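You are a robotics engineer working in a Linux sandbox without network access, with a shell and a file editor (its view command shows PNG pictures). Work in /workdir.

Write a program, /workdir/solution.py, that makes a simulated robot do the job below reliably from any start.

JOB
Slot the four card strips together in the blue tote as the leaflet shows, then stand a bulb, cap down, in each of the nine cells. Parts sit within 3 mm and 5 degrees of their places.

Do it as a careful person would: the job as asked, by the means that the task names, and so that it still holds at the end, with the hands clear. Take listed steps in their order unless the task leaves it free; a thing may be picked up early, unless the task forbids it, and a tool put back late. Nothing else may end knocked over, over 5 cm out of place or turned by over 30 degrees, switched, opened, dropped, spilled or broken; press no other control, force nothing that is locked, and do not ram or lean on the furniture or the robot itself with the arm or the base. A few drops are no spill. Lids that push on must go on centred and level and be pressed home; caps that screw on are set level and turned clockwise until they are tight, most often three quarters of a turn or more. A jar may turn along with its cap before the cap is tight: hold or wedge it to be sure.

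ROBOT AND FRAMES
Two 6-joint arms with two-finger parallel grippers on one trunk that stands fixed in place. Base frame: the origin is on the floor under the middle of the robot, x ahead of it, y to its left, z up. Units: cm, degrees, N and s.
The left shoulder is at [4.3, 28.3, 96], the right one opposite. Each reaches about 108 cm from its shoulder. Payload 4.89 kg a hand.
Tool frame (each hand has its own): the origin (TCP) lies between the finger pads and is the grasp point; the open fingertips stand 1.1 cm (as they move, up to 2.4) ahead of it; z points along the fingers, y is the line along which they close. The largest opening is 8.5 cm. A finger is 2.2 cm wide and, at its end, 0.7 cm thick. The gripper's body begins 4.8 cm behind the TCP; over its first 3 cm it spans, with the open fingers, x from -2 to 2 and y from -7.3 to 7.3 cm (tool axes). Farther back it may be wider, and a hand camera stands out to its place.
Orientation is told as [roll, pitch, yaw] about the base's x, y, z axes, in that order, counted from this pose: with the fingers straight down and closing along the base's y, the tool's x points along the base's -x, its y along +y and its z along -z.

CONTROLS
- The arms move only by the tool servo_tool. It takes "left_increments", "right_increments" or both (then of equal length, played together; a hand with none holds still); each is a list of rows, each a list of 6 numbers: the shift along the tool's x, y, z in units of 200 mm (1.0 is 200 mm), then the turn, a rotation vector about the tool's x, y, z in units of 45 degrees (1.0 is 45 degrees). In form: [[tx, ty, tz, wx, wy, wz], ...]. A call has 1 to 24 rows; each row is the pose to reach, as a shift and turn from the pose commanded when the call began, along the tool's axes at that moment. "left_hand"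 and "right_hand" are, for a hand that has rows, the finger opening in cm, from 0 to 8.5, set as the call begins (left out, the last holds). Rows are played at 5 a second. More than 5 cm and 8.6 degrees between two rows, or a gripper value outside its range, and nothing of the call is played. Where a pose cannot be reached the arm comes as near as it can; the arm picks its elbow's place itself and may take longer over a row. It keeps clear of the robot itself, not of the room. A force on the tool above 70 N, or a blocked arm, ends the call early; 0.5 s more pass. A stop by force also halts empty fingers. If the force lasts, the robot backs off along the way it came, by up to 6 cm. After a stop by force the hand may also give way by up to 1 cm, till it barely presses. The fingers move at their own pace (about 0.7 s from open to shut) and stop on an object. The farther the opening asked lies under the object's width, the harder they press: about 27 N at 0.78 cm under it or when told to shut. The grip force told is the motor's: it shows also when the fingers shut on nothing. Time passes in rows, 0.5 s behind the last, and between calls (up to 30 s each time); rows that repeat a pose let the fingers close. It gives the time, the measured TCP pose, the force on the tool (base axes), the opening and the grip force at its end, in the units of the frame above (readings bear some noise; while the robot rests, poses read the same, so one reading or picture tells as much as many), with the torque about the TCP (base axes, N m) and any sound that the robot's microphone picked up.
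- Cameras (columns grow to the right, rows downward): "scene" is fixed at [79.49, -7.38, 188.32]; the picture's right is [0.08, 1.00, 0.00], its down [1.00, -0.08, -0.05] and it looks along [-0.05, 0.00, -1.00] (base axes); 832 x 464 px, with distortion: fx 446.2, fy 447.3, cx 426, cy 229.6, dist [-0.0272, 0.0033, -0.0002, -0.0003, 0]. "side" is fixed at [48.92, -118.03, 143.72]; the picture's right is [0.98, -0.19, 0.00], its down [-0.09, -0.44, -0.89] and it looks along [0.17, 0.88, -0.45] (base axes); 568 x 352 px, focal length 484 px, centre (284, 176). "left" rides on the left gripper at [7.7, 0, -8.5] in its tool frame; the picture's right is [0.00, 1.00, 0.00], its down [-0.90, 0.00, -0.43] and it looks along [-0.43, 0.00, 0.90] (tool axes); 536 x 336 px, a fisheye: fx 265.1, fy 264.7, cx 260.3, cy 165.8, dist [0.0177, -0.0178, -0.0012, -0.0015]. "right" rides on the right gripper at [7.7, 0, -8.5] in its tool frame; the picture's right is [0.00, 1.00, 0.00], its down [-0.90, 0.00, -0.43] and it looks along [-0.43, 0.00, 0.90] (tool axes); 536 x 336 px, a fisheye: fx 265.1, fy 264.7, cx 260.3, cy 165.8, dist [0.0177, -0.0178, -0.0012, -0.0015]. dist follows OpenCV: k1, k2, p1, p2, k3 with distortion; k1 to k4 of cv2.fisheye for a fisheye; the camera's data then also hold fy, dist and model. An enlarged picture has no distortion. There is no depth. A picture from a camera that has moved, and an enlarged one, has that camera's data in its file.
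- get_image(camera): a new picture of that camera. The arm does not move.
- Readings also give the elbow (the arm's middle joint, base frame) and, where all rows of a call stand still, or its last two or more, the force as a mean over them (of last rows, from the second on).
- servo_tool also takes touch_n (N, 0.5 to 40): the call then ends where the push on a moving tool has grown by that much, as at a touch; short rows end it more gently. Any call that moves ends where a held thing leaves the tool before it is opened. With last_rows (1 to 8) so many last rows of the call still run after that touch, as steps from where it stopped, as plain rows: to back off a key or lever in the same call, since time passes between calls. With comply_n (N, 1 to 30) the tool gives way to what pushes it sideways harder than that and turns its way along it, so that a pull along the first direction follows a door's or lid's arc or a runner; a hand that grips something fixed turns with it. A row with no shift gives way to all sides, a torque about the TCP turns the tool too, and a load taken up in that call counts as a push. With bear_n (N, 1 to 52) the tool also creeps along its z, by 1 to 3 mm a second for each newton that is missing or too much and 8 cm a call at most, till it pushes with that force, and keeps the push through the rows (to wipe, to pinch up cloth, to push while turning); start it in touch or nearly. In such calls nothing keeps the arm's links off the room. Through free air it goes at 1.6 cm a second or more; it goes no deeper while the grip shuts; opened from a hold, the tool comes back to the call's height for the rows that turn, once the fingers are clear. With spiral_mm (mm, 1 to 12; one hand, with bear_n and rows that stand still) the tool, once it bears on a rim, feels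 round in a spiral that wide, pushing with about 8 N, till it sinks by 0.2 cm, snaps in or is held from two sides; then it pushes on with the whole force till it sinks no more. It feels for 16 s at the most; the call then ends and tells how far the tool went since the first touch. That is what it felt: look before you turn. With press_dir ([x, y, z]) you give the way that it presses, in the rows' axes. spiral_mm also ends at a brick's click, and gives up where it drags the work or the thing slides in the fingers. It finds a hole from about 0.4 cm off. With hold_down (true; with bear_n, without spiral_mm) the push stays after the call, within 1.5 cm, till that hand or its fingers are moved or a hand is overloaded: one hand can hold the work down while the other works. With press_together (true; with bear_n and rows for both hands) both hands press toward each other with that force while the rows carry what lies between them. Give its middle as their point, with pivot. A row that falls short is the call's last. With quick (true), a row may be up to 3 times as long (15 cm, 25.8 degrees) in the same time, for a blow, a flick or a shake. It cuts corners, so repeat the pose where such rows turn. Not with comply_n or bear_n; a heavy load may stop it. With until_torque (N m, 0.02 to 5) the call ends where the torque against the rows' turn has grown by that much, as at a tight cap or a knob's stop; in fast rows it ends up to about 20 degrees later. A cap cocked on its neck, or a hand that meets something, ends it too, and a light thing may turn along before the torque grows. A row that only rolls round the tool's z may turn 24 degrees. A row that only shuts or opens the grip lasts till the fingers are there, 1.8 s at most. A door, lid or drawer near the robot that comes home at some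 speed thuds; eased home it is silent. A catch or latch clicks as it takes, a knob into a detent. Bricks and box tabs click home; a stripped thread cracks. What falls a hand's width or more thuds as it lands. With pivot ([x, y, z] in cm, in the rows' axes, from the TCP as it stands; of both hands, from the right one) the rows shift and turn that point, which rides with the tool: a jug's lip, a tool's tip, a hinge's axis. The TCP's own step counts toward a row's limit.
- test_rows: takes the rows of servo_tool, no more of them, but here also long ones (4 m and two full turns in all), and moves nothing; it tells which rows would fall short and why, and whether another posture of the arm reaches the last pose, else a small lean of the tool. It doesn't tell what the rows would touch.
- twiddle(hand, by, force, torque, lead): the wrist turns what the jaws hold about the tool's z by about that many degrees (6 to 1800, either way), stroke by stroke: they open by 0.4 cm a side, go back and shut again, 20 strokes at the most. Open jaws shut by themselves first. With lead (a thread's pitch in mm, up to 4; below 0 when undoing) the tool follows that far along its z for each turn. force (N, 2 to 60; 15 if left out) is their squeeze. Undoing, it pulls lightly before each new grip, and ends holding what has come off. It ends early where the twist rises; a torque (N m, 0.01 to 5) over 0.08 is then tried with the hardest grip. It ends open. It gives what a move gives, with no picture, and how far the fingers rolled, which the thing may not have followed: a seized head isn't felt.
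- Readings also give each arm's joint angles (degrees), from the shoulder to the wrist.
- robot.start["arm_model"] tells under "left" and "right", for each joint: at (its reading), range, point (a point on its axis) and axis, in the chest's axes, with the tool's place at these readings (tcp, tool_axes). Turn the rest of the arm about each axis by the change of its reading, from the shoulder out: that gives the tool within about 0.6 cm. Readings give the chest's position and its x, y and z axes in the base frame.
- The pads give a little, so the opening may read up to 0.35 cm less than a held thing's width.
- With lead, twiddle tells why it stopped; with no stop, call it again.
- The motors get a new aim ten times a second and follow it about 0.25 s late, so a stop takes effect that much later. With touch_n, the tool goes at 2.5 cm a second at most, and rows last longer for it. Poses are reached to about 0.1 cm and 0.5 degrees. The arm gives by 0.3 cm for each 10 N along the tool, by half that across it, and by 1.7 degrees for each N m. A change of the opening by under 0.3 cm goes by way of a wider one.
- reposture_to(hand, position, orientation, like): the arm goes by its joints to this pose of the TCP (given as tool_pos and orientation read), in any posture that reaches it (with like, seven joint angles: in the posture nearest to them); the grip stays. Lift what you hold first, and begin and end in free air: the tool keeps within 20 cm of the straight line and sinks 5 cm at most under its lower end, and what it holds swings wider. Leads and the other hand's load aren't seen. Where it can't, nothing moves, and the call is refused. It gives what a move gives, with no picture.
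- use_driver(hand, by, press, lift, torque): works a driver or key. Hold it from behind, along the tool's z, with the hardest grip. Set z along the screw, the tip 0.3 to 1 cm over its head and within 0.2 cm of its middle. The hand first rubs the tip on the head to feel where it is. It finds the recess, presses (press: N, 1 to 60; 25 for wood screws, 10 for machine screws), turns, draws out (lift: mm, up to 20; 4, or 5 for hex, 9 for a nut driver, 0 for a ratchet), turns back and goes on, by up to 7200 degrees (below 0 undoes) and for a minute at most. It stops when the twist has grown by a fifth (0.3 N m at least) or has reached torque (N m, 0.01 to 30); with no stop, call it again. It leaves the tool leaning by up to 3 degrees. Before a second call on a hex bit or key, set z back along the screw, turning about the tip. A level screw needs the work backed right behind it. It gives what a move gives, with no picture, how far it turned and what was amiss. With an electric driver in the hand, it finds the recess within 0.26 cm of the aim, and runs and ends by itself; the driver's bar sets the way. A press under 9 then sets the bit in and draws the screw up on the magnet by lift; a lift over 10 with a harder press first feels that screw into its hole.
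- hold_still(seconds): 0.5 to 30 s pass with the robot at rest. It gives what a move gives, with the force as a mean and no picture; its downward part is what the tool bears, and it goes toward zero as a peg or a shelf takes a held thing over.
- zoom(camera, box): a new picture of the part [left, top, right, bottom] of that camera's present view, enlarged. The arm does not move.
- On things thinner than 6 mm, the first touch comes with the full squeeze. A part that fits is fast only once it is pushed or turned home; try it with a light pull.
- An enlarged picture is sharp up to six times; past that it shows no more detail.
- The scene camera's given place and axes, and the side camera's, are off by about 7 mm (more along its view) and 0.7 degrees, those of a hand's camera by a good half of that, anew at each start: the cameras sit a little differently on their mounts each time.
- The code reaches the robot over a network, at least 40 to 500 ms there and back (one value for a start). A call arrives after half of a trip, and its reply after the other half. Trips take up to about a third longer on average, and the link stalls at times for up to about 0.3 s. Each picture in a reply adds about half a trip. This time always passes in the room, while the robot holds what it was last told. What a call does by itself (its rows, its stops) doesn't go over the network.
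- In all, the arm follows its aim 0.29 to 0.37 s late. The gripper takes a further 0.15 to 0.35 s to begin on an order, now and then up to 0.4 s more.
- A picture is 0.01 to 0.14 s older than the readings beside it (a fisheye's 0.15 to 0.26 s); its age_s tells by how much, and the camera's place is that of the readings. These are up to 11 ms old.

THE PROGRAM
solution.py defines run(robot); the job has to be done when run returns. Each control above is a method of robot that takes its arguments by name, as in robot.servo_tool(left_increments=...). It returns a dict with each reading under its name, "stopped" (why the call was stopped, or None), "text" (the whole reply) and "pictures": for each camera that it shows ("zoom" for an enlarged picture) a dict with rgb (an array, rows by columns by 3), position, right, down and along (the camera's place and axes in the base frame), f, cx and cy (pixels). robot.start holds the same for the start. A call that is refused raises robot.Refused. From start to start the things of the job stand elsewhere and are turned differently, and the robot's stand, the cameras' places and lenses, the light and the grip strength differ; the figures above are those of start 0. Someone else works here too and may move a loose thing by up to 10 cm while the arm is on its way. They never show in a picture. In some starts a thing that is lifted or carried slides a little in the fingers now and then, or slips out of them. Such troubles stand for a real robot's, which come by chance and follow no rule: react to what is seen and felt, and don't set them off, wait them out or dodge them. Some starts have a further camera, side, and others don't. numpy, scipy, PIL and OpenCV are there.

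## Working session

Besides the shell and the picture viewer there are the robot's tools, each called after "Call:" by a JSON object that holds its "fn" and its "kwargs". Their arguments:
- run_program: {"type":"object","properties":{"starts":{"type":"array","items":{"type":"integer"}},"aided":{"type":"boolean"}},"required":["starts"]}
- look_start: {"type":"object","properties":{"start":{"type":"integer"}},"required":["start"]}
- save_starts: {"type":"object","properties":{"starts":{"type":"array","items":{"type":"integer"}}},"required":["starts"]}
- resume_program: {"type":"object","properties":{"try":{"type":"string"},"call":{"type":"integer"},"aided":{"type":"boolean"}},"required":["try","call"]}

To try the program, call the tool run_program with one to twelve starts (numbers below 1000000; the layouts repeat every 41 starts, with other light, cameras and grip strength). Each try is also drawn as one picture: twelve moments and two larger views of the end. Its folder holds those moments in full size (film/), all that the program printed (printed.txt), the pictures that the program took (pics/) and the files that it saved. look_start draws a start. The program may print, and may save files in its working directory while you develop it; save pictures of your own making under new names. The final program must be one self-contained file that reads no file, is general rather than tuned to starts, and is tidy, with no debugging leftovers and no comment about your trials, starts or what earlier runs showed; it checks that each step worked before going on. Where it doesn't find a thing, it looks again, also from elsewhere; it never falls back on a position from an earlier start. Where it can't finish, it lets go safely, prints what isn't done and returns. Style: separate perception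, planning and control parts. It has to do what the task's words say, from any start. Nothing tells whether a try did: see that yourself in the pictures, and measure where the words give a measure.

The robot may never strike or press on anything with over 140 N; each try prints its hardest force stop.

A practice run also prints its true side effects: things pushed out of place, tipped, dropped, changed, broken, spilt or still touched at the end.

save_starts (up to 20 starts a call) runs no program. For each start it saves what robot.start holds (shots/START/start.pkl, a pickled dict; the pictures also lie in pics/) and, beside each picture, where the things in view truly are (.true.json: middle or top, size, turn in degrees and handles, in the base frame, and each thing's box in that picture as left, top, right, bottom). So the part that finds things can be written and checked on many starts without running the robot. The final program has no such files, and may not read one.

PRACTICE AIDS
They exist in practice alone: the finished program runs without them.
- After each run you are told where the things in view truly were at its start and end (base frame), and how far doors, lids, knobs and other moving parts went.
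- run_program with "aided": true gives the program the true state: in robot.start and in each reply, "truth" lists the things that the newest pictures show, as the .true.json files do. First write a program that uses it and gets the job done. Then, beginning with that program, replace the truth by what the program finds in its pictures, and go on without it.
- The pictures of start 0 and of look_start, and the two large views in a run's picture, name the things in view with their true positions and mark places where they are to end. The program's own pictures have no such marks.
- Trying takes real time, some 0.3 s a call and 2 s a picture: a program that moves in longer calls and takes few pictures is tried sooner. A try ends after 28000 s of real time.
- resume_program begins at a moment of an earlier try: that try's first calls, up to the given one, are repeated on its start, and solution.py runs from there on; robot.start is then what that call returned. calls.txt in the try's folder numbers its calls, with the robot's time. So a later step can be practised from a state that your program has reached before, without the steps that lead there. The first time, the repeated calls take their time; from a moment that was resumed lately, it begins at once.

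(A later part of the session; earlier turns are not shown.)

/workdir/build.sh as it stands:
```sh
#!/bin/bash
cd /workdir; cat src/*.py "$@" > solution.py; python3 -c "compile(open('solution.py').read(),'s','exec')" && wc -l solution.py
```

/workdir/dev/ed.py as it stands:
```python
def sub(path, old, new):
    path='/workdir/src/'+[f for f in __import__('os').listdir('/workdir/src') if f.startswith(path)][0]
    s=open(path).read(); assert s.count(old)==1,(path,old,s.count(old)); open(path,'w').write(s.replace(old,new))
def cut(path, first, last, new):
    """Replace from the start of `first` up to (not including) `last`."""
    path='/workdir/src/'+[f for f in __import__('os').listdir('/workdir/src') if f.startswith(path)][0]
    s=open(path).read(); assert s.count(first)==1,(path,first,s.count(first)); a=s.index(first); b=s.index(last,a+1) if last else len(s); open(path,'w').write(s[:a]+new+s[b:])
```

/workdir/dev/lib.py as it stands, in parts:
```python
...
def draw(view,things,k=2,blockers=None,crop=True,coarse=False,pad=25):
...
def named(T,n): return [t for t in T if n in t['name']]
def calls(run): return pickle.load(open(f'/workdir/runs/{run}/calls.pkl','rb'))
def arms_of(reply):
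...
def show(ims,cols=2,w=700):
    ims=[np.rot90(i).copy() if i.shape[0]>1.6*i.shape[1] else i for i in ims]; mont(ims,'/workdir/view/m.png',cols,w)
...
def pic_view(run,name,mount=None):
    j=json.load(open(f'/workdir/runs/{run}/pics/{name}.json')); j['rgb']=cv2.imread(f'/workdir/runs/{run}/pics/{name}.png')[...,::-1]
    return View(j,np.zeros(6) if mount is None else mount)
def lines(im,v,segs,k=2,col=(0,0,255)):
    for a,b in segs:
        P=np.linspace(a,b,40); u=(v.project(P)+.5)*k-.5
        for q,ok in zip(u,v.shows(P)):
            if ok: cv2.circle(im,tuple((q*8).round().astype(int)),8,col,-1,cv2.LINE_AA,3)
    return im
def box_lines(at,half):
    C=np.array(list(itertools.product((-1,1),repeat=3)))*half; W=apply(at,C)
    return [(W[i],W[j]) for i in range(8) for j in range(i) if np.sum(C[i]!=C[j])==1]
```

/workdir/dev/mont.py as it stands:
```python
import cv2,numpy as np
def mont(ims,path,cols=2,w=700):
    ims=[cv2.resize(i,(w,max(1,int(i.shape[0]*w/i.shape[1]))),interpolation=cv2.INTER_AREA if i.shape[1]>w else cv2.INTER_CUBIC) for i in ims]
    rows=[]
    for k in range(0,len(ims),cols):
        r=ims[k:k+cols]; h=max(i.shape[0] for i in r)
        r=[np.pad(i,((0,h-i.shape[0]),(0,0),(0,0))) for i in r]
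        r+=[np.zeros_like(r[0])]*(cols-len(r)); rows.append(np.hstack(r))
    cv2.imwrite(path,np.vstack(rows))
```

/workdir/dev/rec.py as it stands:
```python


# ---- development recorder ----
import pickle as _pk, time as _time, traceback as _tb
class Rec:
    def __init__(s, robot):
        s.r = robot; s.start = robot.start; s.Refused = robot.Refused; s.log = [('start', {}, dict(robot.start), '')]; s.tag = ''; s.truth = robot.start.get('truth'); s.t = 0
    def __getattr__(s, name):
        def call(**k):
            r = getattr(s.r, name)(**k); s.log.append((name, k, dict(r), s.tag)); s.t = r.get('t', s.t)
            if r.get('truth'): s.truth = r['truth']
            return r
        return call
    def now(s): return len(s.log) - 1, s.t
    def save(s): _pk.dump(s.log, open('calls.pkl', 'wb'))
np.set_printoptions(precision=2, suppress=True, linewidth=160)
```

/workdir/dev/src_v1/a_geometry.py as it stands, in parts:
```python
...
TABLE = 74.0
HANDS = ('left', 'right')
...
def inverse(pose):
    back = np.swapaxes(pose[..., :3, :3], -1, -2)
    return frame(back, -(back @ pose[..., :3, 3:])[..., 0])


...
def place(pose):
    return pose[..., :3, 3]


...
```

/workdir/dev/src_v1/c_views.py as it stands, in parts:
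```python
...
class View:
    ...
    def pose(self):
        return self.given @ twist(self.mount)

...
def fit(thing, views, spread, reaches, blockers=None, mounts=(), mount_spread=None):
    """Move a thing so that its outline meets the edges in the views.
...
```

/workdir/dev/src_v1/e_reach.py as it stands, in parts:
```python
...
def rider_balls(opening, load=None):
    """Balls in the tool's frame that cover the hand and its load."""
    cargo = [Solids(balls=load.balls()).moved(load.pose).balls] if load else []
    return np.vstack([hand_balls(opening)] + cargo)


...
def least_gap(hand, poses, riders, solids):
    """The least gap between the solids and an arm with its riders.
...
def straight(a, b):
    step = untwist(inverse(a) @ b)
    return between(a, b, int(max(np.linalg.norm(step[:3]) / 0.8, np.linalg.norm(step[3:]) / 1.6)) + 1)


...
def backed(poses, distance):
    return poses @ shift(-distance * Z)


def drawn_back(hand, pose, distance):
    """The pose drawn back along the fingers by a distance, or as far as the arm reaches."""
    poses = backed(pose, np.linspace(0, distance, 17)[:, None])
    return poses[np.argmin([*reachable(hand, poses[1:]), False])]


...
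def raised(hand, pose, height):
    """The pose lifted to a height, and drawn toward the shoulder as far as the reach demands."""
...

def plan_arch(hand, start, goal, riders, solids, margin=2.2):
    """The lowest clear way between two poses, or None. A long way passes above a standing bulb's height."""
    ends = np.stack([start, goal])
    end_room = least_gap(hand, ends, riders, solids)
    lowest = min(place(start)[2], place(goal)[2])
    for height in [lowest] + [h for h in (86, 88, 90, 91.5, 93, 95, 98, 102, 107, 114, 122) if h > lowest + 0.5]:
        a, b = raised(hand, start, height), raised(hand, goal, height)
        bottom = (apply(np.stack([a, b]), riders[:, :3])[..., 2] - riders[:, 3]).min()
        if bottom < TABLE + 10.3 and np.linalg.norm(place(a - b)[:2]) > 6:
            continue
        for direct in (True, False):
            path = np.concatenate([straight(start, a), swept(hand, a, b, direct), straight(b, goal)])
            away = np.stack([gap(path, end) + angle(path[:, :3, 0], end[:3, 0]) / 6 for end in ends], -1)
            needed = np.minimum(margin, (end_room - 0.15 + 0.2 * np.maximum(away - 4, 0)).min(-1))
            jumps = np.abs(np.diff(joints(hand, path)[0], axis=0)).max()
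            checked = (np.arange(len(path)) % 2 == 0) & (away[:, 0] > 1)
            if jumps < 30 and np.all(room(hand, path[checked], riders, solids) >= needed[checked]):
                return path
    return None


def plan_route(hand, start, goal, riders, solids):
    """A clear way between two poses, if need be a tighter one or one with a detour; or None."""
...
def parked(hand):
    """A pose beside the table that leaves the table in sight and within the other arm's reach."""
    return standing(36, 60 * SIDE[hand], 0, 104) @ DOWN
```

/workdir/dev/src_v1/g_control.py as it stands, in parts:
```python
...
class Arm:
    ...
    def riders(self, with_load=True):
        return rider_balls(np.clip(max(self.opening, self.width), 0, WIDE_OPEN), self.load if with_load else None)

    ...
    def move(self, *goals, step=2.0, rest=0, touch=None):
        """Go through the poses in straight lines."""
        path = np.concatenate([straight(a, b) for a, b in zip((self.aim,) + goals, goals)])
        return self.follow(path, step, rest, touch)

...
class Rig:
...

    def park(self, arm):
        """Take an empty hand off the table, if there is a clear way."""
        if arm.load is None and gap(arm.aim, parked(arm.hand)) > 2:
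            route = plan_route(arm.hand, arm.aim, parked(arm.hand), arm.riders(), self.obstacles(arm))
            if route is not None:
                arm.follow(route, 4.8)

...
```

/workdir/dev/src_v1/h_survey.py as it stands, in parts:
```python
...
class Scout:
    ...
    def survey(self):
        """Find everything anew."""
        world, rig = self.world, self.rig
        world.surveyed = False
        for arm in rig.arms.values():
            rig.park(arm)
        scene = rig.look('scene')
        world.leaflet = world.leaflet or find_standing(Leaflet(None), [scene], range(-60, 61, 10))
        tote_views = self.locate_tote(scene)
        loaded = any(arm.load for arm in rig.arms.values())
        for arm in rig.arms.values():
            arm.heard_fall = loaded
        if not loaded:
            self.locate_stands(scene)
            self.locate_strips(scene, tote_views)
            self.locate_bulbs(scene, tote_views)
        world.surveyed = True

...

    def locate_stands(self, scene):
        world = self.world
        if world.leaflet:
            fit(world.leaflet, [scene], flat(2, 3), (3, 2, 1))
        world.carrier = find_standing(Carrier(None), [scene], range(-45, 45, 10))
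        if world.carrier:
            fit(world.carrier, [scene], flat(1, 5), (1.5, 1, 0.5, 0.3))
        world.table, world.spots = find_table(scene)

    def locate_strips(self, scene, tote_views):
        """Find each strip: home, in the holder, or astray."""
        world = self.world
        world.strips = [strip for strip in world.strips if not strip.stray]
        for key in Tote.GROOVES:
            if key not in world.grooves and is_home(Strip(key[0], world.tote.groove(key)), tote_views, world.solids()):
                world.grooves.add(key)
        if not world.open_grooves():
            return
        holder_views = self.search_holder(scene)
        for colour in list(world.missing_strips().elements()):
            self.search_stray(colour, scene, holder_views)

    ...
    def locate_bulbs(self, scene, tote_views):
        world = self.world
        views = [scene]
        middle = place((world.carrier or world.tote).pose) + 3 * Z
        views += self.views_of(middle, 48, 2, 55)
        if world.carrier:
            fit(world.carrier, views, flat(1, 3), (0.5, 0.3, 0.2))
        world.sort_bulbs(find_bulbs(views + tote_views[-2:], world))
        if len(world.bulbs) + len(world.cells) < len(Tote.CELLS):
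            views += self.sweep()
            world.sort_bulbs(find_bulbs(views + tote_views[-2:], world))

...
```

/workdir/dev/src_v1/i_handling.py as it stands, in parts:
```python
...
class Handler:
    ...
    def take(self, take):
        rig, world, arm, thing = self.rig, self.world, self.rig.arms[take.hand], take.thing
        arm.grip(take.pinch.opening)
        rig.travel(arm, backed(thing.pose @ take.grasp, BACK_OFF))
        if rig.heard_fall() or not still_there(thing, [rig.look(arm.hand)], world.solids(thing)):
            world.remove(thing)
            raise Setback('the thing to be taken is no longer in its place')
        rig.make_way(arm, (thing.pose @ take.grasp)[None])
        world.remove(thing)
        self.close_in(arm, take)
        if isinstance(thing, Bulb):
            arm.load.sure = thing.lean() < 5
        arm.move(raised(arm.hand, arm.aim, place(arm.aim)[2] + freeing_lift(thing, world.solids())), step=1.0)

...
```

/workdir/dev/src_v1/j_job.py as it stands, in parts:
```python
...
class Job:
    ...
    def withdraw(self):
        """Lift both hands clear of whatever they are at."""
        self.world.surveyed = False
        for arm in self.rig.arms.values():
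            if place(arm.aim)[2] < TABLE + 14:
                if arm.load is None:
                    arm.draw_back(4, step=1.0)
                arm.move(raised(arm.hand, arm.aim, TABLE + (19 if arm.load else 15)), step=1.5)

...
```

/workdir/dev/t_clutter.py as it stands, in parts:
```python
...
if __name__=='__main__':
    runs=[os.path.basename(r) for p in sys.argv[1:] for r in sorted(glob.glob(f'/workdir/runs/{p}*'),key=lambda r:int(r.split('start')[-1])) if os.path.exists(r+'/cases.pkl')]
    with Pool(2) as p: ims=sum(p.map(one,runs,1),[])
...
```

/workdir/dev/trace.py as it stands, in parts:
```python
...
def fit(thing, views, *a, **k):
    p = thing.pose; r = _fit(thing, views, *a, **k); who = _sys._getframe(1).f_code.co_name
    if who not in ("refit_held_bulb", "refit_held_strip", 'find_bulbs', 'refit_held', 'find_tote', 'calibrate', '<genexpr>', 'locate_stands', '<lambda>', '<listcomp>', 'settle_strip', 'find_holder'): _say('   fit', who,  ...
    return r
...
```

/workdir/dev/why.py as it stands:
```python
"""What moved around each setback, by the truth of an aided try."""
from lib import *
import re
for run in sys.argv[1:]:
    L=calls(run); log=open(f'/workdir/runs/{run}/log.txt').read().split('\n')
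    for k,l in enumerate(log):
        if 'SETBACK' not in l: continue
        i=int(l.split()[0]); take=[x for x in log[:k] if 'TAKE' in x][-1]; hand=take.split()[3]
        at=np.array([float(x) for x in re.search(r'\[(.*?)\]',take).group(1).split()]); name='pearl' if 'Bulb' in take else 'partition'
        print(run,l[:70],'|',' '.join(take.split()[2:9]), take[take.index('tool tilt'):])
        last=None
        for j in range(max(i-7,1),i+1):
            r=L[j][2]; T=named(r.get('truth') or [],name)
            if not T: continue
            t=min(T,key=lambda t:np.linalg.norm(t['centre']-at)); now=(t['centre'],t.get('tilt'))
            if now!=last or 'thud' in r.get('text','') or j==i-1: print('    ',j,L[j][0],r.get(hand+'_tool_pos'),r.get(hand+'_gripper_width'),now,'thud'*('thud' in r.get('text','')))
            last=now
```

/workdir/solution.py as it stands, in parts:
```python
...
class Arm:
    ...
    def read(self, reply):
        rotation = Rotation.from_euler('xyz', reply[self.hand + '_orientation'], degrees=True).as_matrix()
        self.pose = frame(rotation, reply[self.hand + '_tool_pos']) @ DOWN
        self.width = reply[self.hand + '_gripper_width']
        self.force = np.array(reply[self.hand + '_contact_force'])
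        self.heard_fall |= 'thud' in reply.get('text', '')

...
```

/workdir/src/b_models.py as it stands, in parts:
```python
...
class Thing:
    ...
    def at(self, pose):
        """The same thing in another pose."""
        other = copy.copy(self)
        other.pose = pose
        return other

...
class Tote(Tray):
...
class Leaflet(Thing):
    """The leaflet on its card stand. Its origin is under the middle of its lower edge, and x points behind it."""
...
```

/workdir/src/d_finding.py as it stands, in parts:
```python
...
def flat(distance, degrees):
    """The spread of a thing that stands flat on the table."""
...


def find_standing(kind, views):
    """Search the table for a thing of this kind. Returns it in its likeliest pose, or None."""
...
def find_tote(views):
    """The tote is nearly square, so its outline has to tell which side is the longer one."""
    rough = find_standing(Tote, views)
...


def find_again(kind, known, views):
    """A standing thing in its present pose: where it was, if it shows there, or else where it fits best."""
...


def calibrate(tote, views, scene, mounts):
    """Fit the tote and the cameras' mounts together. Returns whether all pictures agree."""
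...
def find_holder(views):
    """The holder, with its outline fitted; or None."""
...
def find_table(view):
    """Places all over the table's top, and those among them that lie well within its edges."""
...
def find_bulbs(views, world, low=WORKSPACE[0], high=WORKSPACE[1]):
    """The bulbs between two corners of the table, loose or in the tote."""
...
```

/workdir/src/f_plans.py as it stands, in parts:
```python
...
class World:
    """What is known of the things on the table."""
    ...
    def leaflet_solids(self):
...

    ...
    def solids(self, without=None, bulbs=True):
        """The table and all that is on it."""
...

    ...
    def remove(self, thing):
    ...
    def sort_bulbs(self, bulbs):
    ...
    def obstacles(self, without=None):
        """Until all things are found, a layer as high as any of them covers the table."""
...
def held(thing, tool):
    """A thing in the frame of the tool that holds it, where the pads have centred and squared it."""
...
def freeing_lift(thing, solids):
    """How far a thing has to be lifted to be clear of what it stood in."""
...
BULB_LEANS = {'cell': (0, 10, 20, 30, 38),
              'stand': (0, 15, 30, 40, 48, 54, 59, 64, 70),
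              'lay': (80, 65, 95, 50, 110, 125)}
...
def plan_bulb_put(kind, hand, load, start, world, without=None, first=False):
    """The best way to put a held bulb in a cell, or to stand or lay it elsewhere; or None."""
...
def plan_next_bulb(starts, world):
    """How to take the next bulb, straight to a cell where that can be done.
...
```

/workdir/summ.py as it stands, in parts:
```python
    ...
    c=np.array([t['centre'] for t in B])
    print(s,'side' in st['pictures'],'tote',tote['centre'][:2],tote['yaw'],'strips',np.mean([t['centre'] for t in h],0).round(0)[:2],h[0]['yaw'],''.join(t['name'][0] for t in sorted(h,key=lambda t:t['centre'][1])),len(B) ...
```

```bash
cd /workdir; cat src/a_geometry.py | sed -n 1,177p; ls runs | tail -15
```

```text
"""Slot four card strips together in the blue tote, then stand a bulb in each of its nine cells.

The file has five parts: geometry, the models of the things, perception, planning and control,
followed by the job that ties them together. Lengths are in cm, angles in degrees, and poses are
4 x 4 matrices in the robot's base frame.
"""
import collections
import copy
import itertools

import cv2
import numpy as np
from scipy import ndimage, spatial
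from scipy.spatial.transform import Rotation

TABLE = 74.0
HANDS = ('left', 'right')


# ======================================================================================
# Geometry
# ======================================================================================

X, Y, Z = np.eye(3)


def unit(v):
    v = np.asarray(v, float)
    return v / np.maximum(np.linalg.norm(v, axis=-1, keepdims=True), 1e-9)


def frame(rotation, position):
    """The pose, or the stack of poses, with these rotation matrices and positions."""
    rotation, position = np.asarray(rotation, float), np.asarray(position, float)
    pose = np.zeros(np.broadcast_shapes(rotation.shape[:-2], position.shape[:-1]) + (4, 4))
    pose[..., :3, :3], pose[..., :3, 3], pose[..., 3, 3] = rotation, position, 1
    return pose


def shift(vector):
    return frame(np.eye(3), vector)


def turn(axis, degrees):
    vector = np.asarray(degrees, float)[..., None] * axis
    rotation = Rotation.from_rotvec(vector.reshape(-1, 3), degrees=True).as_matrix()
    return frame(rotation.reshape(vector.shape + (3,)), np.zeros(3))


def twist(step):
    """The pose of six numbers: a shift and a rotation vector."""
    step = np.asarray(step, float)
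    return frame(Rotation.from_rotvec(step[..., 3:], degrees=True).as_matrix(), step[..., :3])


def untwist(pose):
    rotation = Rotation.from_matrix(pose[..., :3, :3]).as_rotvec(degrees=True)
    return np.concatenate([pose[..., :3, 3], rotation], -1)


def inverse(pose):
    back = np.swapaxes(pose[..., :3, :3], -1, -2)
    return frame(back, -(back @ pose[..., :3, 3:])[..., 0])


def apply(pose, points):
    """Points (n, 3) of a pose's own frame, in the frame that the pose is told in."""
    return np.asarray(points, float) @ np.swapaxes(pose[..., :3, :3], -1, -2) + pose[..., None, :3, 3]


def place(pose):
    return pose[..., :3, 3]


def standing(x, y, yaw=0.0, z=TABLE):
    return shift([x, y, z]) @ turn(Z, yaw)


def heading(pose):
    return np.degrees(np.arctan2(pose[1, 0], pose[0, 0]))


def angle(a, b):
    return np.degrees(np.arccos(np.clip(np.sum(unit(a) * unit(b), -1), -1, 1)))


def gap(a, b):
    """The distance between the places of two poses."""
    return np.linalg.norm(place(a) - place(b), axis=-1)


def is_near(a, b, distance, degrees):
    """Whether two poses agree in their places and in the directions of their z axes."""
    return gap(a, b) < distance and angle(a[:3, 2], b[:3, 2]) < degrees


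def pointing(direction, position):
    """A pose, or a stack of them, whose z axis points in this direction."""
    z = unit(direction)
    x = unit(np.cross(np.where(np.abs(z[..., 2:]) < 0.9, Z, Y), z))
    return frame(np.stack([x, np.cross(z, x), z], -1), position)


def circle(count):
    angles = np.linspace(0, 2 * np.pi, count, endpoint=False)
    return np.stack([np.cos(angles), np.sin(angles), 0 * angles], -1)


def between(a, b, steps):
    """Poses on the straight way from a to b, without a."""
    return a @ twist(np.outer(np.arange(1, steps + 1) / steps, untwist(inverse(a) @ b)))


class Solids:
    """Boxes (pose, half sizes) and balls (x, y, z, radius) that take up room and block sight."""

    def __init__(self, boxes=(), balls=()):
        self.boxes = list(boxes)
        self.balls = np.reshape(np.asarray(balls, float), (-1, 4))

    def __add__(self, other):
        return Solids(self.boxes + other.boxes, np.vstack([self.balls, other.balls]))

    def moved(self, pose):
        return Solids([(pose @ at, half) for at, half in self.boxes],
                      np.c_[apply(pose, self.balls[:, :3]), self.balls[:, 3]])

    def distance(self, points, limit=10.0):
        """How far each point lies from the nearest solid (below zero inside), up to a limit."""
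        flat = points.reshape(-1, 3)
        limits = np.broadcast_to(limit, points.shape[:-1]).ravel()
        nearest = limits.astype(float)
        low, high = (flat - limits[:, None]).T.copy(), (flat + limits[:, None]).T.copy()

        def near(centre, span):
            index = np.flatnonzero((low[2] < centre[2] + span[2]) & (high[2] > centre[2] - span[2]))
            for k in (0, 1):
                index = index[(low[k, index] < centre[k] + span[k]) & (high[k, index] > centre[k] - span[k])]
            return index

        for at, half in self.boxes:
            index = near(place(at), np.abs(at[:3, :3]) @ half)
            if len(index):
                out = np.abs((flat[index] - place(at)) @ at[:3, :3]) - half
                away = np.linalg.norm(np.maximum(out, 0), axis=1) + np.minimum(out.max(1), 0)
                nearest[index] = np.minimum(nearest[index], away)
        for ball in self.balls:
            index = near(ball[:3], ball[[3, 3, 3]])
            if len(index):
                nearest[index] = np.minimum(nearest[index], np.linalg.norm(flat[index] - ball[:3], axis=1) - ball[3])
        return nearest.reshape(points.shape[:-1])

    def hide(self, points, eye, margin=0.1, skip=0.15):
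        """Which points an eye cannot see. What lies within `skip` of a point does not hide it."""
        length = np.linalg.norm(eye - points, axis=1)
        ray = (eye - points) / length[:, None]
        hidden = np.zeros(len(points), bool)
        for at, half in self.boxes:
            start, way = (points - place(at)) @ at[:3, :3], ray @ at[:3, :3]
            way = np.where(np.abs(way) < 1e-9, 1e-9, way)
            first, second = (-half - margin - start) / way, (half + margin - start) / way
            enter, leave = np.minimum(first, second).max(1), np.maximum(first, second).min(1)
            hidden |= (enter < leave) & (enter > skip) & (enter < length)
        if len(self.balls):
            offset = self.balls[None, :, :3] - points[:, None]
            along = np.einsum('ijk,ik->ij', offset, ray)
            aside = np.einsum('ijk,ijk->ij', offset, offset) - along ** 2
            hidden |= np.any((aside < (self.balls[:, 3] + margin) ** 2) & (along > skip)
                             & (along < length[:, None] - 3), axis=1)
        return hidden


def box(low, high):
    low, high = np.array(low, float), np.array(high, float)
    return shift((low + high) / 2), (high - low) / 2


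022_start97
022_start98
022_start99
023_start106
023_start107
023_start108
023_start109
023_start110
023_start111
023_start112
023_start113
023_start114
023_start115
023_start116
023_start117
```

```bash
cd /workdir/dev; python3 - <<'E'
from ed import *
sub('h_',"        world.leaflet = world.leaflet or find_standing(Leaflet(None), [scene], range(-60, 61, 10))\n","        world.leaflet = find_again(Leaflet, world.leaflet, [scene])\n")
cut('h_','    def locate_stands','    def locate_strips','''    def locate_stands(self, scene):
        world = self.world
        world.leaflet = find_again(Leaflet, world.leaflet, [scene])
        world.carrier = find_again(Carrier, world.carrier, [scene])
        world.table, world.spots = find_table(scene)

''')
sub('h_',"fit(world.carrier, views, flat(1, 3), (0.5, 0.3, 0.2))","fit(world.carrier, views, flat(1, 3), (1.0, 0.5, 0.3, 0.2))")
sub('e_','def plan_arch(','''def way_up(hand, pose, height, riders, solids):
    """Two poses by which a hand rises to a height. Under an overhang it first draws back along its fingers."""
    for distance in (0, 4, 8, 12):
        start = drawn_back(hand, pose, distance)
        top = raised(hand, start, height)
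        gaps = least_gap(hand, np.concatenate([[start], straight(start, top)]), riders, solids)
        if gaps.min() > min(gaps[0], 0.2) - 0.1:
            break
    return start, top


def plan_arch(''')
sub('g_','    def park(self, arm):','''    def rise(self, arm, height, step):
        """Lift a hand out of whatever it is at."""
        arm.move(*way_up(arm.hand, arm.aim, height, arm.riders(), self.world.leaflet_solids()), step=step)

    def park(self, arm):''')
sub('i_',"arm.move(raised(arm.hand, arm.aim, place(arm.aim)[2] + freeing_lift(thing, world.solids())), step=1.0)","rig.rise(arm, place(arm.aim)[2] + freeing_lift(thing, world.solids()), 1.0)")
sub('j_',"arm.move(raised(arm.hand, arm.aim, TABLE + (19 if arm.load else 15)), step=1.5)","self.rig.rise(arm, TABLE + (19 if arm.load else 15), 1.5)")
E
cd /workdir; awk 'length>120{print FILENAME": "FNR}' src/*.py; python3 -m pyflakes --version 2>/dev/null; grep -n "bystanders\|clutter\|Bin" src/*.py
cat > dev/t_moved.py <<'E'
"""Jumps of tote/carrier/holder and others in the truth of aided tries."""
from lib import *
for run in [os.path.basename(r) for p in sys.argv[1:] for r in sorted(glob.glob(f'/workdir/runs/{p}*'),key=lambda r:int(r.split('start')[-1])) if os.path.exists(r+'/calls.pkl')]:
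    last={}; out=[]
    for i,(n,k,r,tag) in enumerate(calls(run)):
        for t in r.get('truth') or []:
            for nm in ('tote','carrier','holder'):
                if nm in t['name'] and 'strip' not in t['name'].replace('strip holder',''):
                    c=np.array(t['centre'])
                    if nm in last and np.linalg.norm(c-last[nm])>0.7: out.append(f'{nm}@{i} {np.linalg.norm(c-last[nm]):.1f}')
                    last[nm]=c
    if out: print(run,out)
E
python3 dev/t_moved.py 014 015 017 018 019 020 021 022; cat runs/023_start114/printed.txt | head -30
```

```text
Setback: the fingers did not get hold.
Setback: no clear way for the right arm.
Setback: a tray is no longer in its place.
Setback: the tote was not found.
Setback: the tote was not found.
Setback: the tote was not found.
Setback: the tote was not found.
Setback: the tote was not found.
Setback: the tote was not found.
Setback: the tote was not found.
Setback: the tote was not found.
Setback: the tote was not found.
Setback: the tote was not found.
Setback: the tote was not found.
Setback: the tote was not found.
Setback: the tote was not found.
Setback: the tote was not found.
Not done: 1 cells to fill.
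```

```bash
cd /workdir; python3 - <<'E'
import sys; sys.path.insert(0,'dev')
from lib import *
L=calls('022_start97'); print(sorted({t['name'] for t in L[0][2]['truth']}))
E
ls runs/023_start114 runs/023_start114/pics | head -150 | tr '\n' ' '; grep -c . runs/023_start114/calls.txt; grep -l "no longer in its place" runs/02[123]*/printed.txt
```

```text
['brown partition strip', 'bulb carrier', 'divider tote', 'pearl bulb', 'strip holder', 'white partition strip']
runs/023_start114: calls.txt film film.png pics printed.txt solution.py  runs/023_start114/pics: 000_left.json 000_left.png 000_right.json 000_right.png 000_scene.json 000_scene.png 000_side.json 000_side.png 004_scene.json 004_scene.png 006_left.json 006_left.png 009_left.json 009_left.png 012_left.json 012_left.png 016_right.json 016_right.png 018_right.json 018_right.png 022_right.json 022_right.png 026_left.json 026_left.png 029_left.json 029_left.png 033_left.json 033_left.png 035_left.json 035_left.png 039_right.json 039_right.png 042_right.json 042_right.png 046_left.json 046_left.png 058_right.json 058_right.png 059_left.json 059_left.png 069_right.json 069_right.png 070_left.json 070_left.png 073_left.json 073_left.png 080_right.json 080_right.png 082_left.json 082_left.png 084_right.json 084_right.png 085_left.json 085_left.png 095_right.json 095_right.png 096_left.json 096_left.png 099_left.json 099_left.png 109_right.json 109_right.png 110_left.json 110_left.png 119_right.json 119_right.png 120_left.json 120_left.png 124_left.json 124_left.png 130_right.json 130_right.png 131_left.json 131_left.png 140_right.json 140_right.png 141_left.json 141_left.png 144_right.json 144_right.png 146_right.json 146_right.png 150_right.json 150_right.png 159_left.json 159_left.png 160_right.json 160_right.png 162_left.json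 162_left.png 170_right.json 170_right.png 174_right.json 174_right.png 183_left.json 183_left.png 184_right.json 184_right.png 191_right.json 191_right.png 195_right.json 195_right.png 202_left.json 202_left.png 203_right.json 203_right.png 211_right.json 211_right.png 214_right.json 214_right.png 223_left.json 223_left.png 224_right.json 224_right.png 232_right.json 232_right.png 235_right.json 235_right.png 244_left.json 244_left.png 245_right.json 245_right.png 252_right.json 252_right.png 255_right.json 255_right.png 263_left.json 263_left.png 264_right.json 264_right.png 272_right.json 272_right.png 275_right.json 275_right.png 282_left.json 282_left.png 283_right.json 283_right.png 291_right.json 291_right.png 294_right.json 568
runs/021_start88/printed.txt
runs/021_start90/printed.txt
runs/021_start93/printed.txt
runs/022_start102/printed.txt
runs/023_start107/printed.txt
runs/023_start112/printed.txt
runs/023_start114/printed.txt
runs/023_start115/printed.txt
```

```bash
cd /workdir; for r in 021_start88 021_start93 022_start102; do python3 dev/why.py $r | cut -c1-200; done; grep -h "Setback" runs/02[123]*/printed.txt | sort | uniq -c
```

```text
021_start88 166  357.9 SETBACK in take the thing to be taken is no longer in its p | TAKE right Bulb [ 86.98 -28.59 80.95] tool tilt 0 lean 0 open 6.5
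     159 servo_tool [86.85, -5.18, 82.02] 4.81 ([87.5, -28.0, 78.1], 123) 
     165 servo_tool [87.08, -28.62, 90.23] 6.56 ([87.5, -28.0, 78.1], 123) 
021_start93 213  539.5 SETBACK in take the thing to be taken is no longer in its p | TAKE right Bulb [ 70.38 -45.36 80.35] tool tilt 0 lean 0 open 6.5
     206 servo_tool [84.41, -5.92, 84.42] 4.85 ([70.5, -45.3, 78.4], 0) 
     212 servo_tool [84.57, -6.03, 89.48] 6.54 ([70.5, -45.3, 78.4], 0) 
     213 servo_tool [70.29, -45.0, 89.59] 6.54 ([67.6, -51.3, 76.0], 78) thud
021_start93 358  945.5 SETBACK in follow the right arm stopped: stopped in row 13  | TAKE right Bulb [ 88.1 -13.59 76.37] tool tilt 6 lean 70 open 6.5
     351 servo_tool [68.85, -5.8, 90.52] 4.84 ([84.4, -6.1, 78.8], 0) 
     357 servo_tool [68.99, -5.73, 83.92] 4.84 ([84.4, -6.1, 78.8], 0) 
022_start102 135  312.7 SETBACK in take the thing to be taken is no longer in its p | TAKE right Bulb [ 92.61 -17.85 80.35] tool tilt 10 lean 10 open 6.5
     128 servo_tool [88.15, 7.1, 84.96] 4.83 ([92.6, -17.8, 78.4], 0) 
     134 servo_tool [85.82, 5.48, 89.46] 6.56 ([92.6, -17.8, 78.4], 0) 
     135 servo_tool [91.04, -17.43, 89.56] 6.56 ([96.6, -14.4, 76.0], 78) thud
      4 Setback: a tray is no longer in its place.
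      1 Setback: no clear way for the right arm.
      2 Setback: the bulb did not stay where it was put.
      8 Setback: the fingers did not get hold.
      3 Setback: the left hand lost what it held.
      1 Setback: the right arm stopped: stopped in row 13 (right hand): the arm was blocked (forearm on something outside); the commanded pose is now the measured one.
      1 Setback: the strip can be neither put in nor passed on.
      6 Setback: the thing to be taken is no longer in its place.
     14 Setback: the tote was not found.
      1 Setback: there is no way to put the held thing.
```

```bash
cd /workdir; for r in $(grep -l "did not get hold" runs/02[12]*/printed.txt | cut -d/ -f2); do python3 dev/why.py $r | cut -c1-200; done; grep -n "blocked" runs/02[123]*/printed.txt | cut -c1-60
```

```text
021_start87 319  724.0 SETBACK in seize the fingers did not get hold | TAKE right Bulb [ 55.79 -41.03 80.35] tool tilt 0 lean 0 open 6.5
     312 get_image None None ([55.6, -40.9, 78.4], 0) 
     316 servo_tool [55.89, -41.01, 86.54] 6.59 ([55.6, -45.5, 76.1], 78) thud
     317 servo_tool [55.86, -40.99, 81.52] 6.59 ([55.6, -45.5, 76.0], 78) 
     318 servo_tool [55.86, -40.98, 81.53] 3.84 ([55.6, -45.5, 76.0], 78) 
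022_start101 120  291.7 SETBACK in seize the fingers did not get hold | TAKE left Bulb [84.47 -6.2 80.35] yaw tool tilt 10 lean 10 open 6.5
     113 servo_tool [70.92, 17.59, 87.15] 6.51 ([84.4, -6.2, 78.4], 0) 
     117 servo_tool [83.74, -5.45, 86.46] 6.52 ([86.8, -8.7, 77.9], 139) 
     118 servo_tool [84.22, -5.92, 81.5] 6.57 ([84.1, -5.9, 76.0], 79) 
     119 servo_tool [84.23, -5.92, 81.49] 3.86 ([84.1, -5.9, 76.0], 79) 
022_start104 281  604.1 SETBACK in seize the fingers did not get hold | TAKE right Bulb [ 70.3 -40.28 80.35] tool tilt 0 lean 0 open 6.5
     274 get_image None None ([70.2, -40.1, 78.4], 0) 
     278 servo_tool [70.47, -40.19, 86.6] 6.47 ([64.7, -38.4, 76.0], 79) thud
     280 servo_tool [70.23, -40.1, 81.52] 3.78 ([64.7, -38.4, 76.0], 79) 
022_start95 120  256.1 SETBACK in seize the fingers did not get hold | TAKE left Bulb [87.45 9.16 80.35] yaw tool tilt 0 lean 0 open 6.5
     113 get_image None None ([87.6, 9.1, 78.4], 0) 
     117 servo_tool [87.53, 8.96, 86.4] 6.49 ([86.2, 4.1, 76.0], 78) thud
     119 servo_tool [87.5, 9.0, 81.51] 3.84 ([86.2, 4.1, 76.0], 78) 
022_start97 158  382.6 SETBACK in seize the fingers did not get hold | TAKE right Bulb [ 88.34 -27.27 80.35] tool tilt 0 lean 0 open 6.5
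     151 get_image None None ([88.6, -27.2, 78.4], 0) 
     155 servo_tool [88.49, -27.23, 86.53] 6.53 ([88.5, -27.6, 78.0], 32) 
     156 servo_tool [88.38, -27.03, 81.47] 6.53 ([86.6, -29.0, 76.0], 79) thud
     157 servo_tool [88.39, -27.04, 81.48] 3.82 ([86.6, -29.0, 76.0], 79) 
runs/021_start93/printed.txt:2:Setback: the right arm stoppe
```

```bash
cd /workdir; grep -c "count as thicker" runs/021_start93/solution.py runs/022_start97/solution.py; ls runs/023_start114/pics/*.png | xargs -n1 basename | awk -F_ '$1>300' | tr '\n' ' ' | cut -c1-900; cat dev/pics.py
```

```text
runs/021_start93/solution.py:0
runs/022_start97/solution.py:1
302_left.png 303_right.png 314_left.png 315_right.png 317_left.png 325_right.png 329_right.png 331_right.png 335_right.png 343_scene.png 346_right.png 348_right.png 350_right.png 352_right.png 354_right.png 356_right.png 360_right.png 366_scene.png 368_left.png 370_left.png 374_left.png 375_right.png 377_left.png 380_scene.png 382_left.png 384_left.png 385_scene.png 387_left.png 389_left.png 391_left.png 393_left.png 396_scene.png 398_left.png 400_left.png 401_scene.png 403_left.png 405_left.png 407_left.png 409_left.png 412_scene.png 414_left.png 416_left.png 417_scene.png 419_left.png 421_left.png 423_left.png 425_left.png 428_scene.png 430_left.png 432_left.png 433_scene.png 435_left.png 437_left.png 439_left.png 441_left.png 444_scene.png 446_left.png 448_left.png 449_scene.png 451_left.png 453_left.png 455_left.png 458_left.png 461_scene.png 463_left.png 465_left.png 466_scene.png 4
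import sys, cv2, numpy as np, json
run=sys.argv[1]; names=sys.argv[2:]
ims=[]
for n in names:
    im=cv2.imread(f'/workdir/runs/{run}/pics/{n}.png')
    im=cv2.resize(im,(536,336))
    j=json.load(open(f'/workdir/runs/{run}/pics/{n}.json'))
    cv2.putText(im,n+' '+str(np.round(j.get('position',[0]),0)),(5,15),0,0.5,(0,255,255),1)
    ims.append(im)
while len(ims)%3: ims.append(np.zeros_like(ims[0]))
cv2.imwrite('/workdir/view/m.png',np.vstack([np.hstack(ims[i:i+3]) for i in range(0,len(ims),3)]))
```

```bash
cd /workdir; cat > dev/t_114.py <<'E'
from lib import *
run='023_start114'
names=sorted(os.path.basename(f)[:-4] for f in glob.glob(f'/workdir/runs/{run}/pics/*.png') if not os.path.basename(f).startswith('000'))
M={c:np.zeros(6) for c in ('left','right','scene')}
P=lambda n: pic_view(run,n,M[n[4:]])
w=World(); scene=P(names[0]); w.tote=find_tote([scene]); print(calibrate(w.tote,[P(n) for n in names[1:7]],scene,M))
sc=P('343_scene'); w.leaflet=find_again(Leaflet,None,[sc]); w.carrier=find_again(Carrier,None,[sc]); w.table,w.spots=find_table(sc); w.holder=find_holder([sc])
w.grooves=set(Tote.GROOVES); w.surveyed=True
V=[sc]+[P(f'{n}_right') for n in (346,348,350,352,354,356)]
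w.sort_bulbs(find_bulbs(V,w)); print(len(w.cells),[(place(b.pose),b.pose[:3,2],place(inverse(w.leaflet.pose)@b.pose)) for b in w.bulbs])
t=plan_next_bulb({h:parked(h) for h in HANDS},w)
if t:
    tool=t.thing.pose@t.grasp; print(t.hand,t.pinch,place(tool),tool[:3,2]); load=held(t.thing,tool)
    a,b=way_up(t.hand,tool,place(tool)[2]+3,rider_balls(4.8,load),w.leaflet_solids()); print(place(a),place(b))
    w.remove(t.thing)
    put=next(filter(None,(plan_bulb_put(k,t.hand,load,b,w) for k in BULB_LEANS)),None); print(put.tray,put.key,place(put.poses))
    r=plan_route(t.hand,b,put.poses[0]@inverse(load.pose),rider_balls(4.8,load),w.obstacles()); print(None if r is None else place(r[::8]))
    print(plan_route(t.hand,parked(t.hand),backed(tool,8),rider_balls(6.5),w.obstacles()) is not None)
ims=[lines(draw(v,w.bulbs,1,crop=False),v,[l for x in w.leaflet.solids().boxes for l in box_lines(*x)],1) for v in V[:1]+V[-5:]]
show(ims,3,536)
E
python3 dev/t_114.py
```

```text
True
8 [(array([102.14, -33.53,  76.45]), array([ 0.05, -0.98,  0.18]), array([  3.94, -24.14,   2.45]))]
right Pinch(opening=6.5, span=4.82, slack=0.0) [101.93 -33.76  77.66] [ 0.16  0.18 -0.97]
[101.28 -34.49  81.54] [101.28 -34.49  81.54]
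<lib.Carrier object at 0x7fb24c06ec10> (-1, -1) [[ 64.82 -43.5   86.45]
 [ 64.82 -43.5   80.95]]
[[101.16 -34.49  82.3 ]
 [100.24 -34.57  88.43]
 [ 98.59 -34.92  90.6 ]
 [ 96.07 -35.54  89.01]
 [ 93.43 -36.16  87.69]
 [ 90.68 -36.77  86.67]
 [ 87.87 -37.39  85.95]
 [ 85.04 -38.01  85.53]
 [ 82.23 -38.63  85.41]
 [ 79.46 -39.26  85.58]
 [ 76.79 -39.9   86.03]
 [ 74.23 -40.55  86.74]
 [ 71.82 -41.21  87.69]
 [ 69.59 -41.88  88.85]
 [ 67.56 -42.57  90.19]
 [ 65.95 -43.19  90.73]]
True
```

View /workdir/view/m.png

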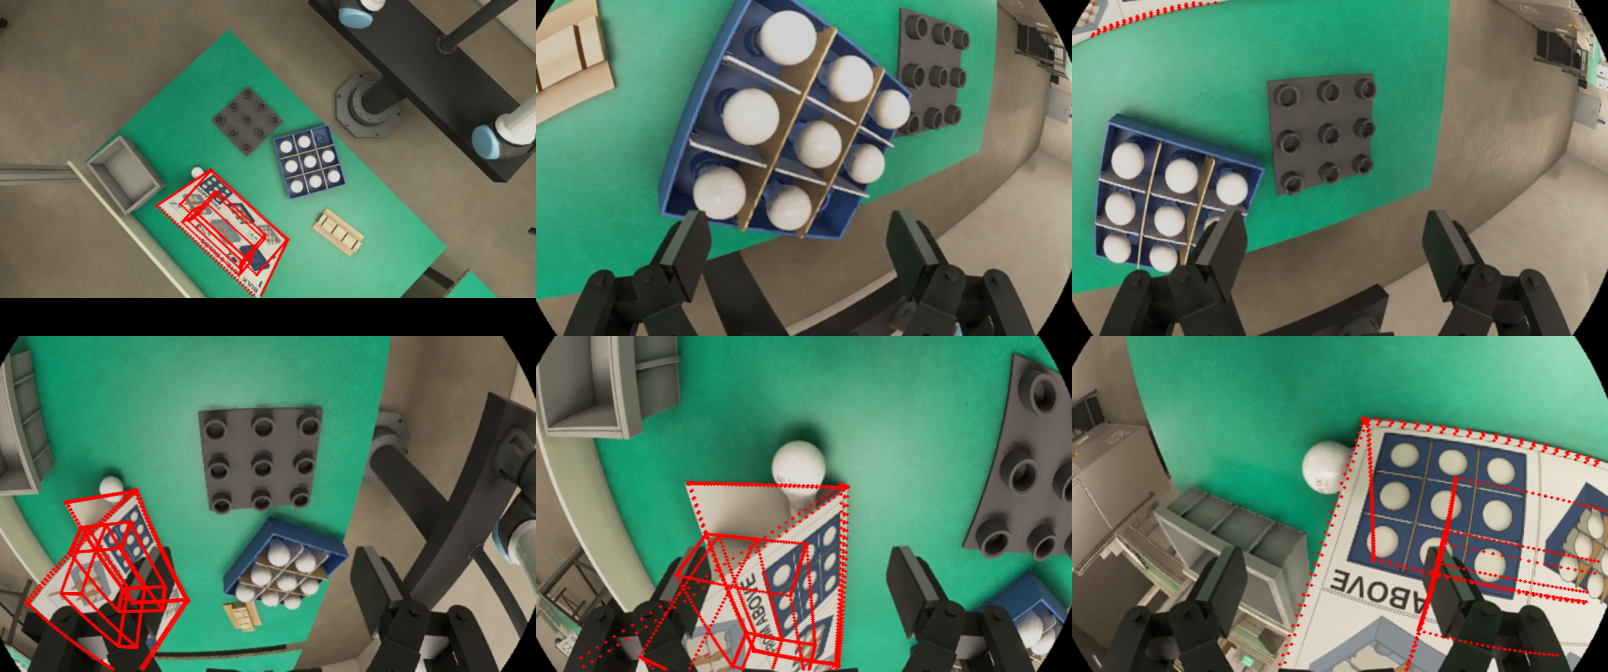

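```bash
cd /workdir; sed -i "s/'settle_strip', 'find_holder')/'settle_strip', 'find_holder', 'fit_around')/" dev/trace.py; ./build.sh dev/rec.py dev/trace.py; python3 -c "import ast;ast.parse(open('solution.py').read())"
```

```text
2618 solution.py
```

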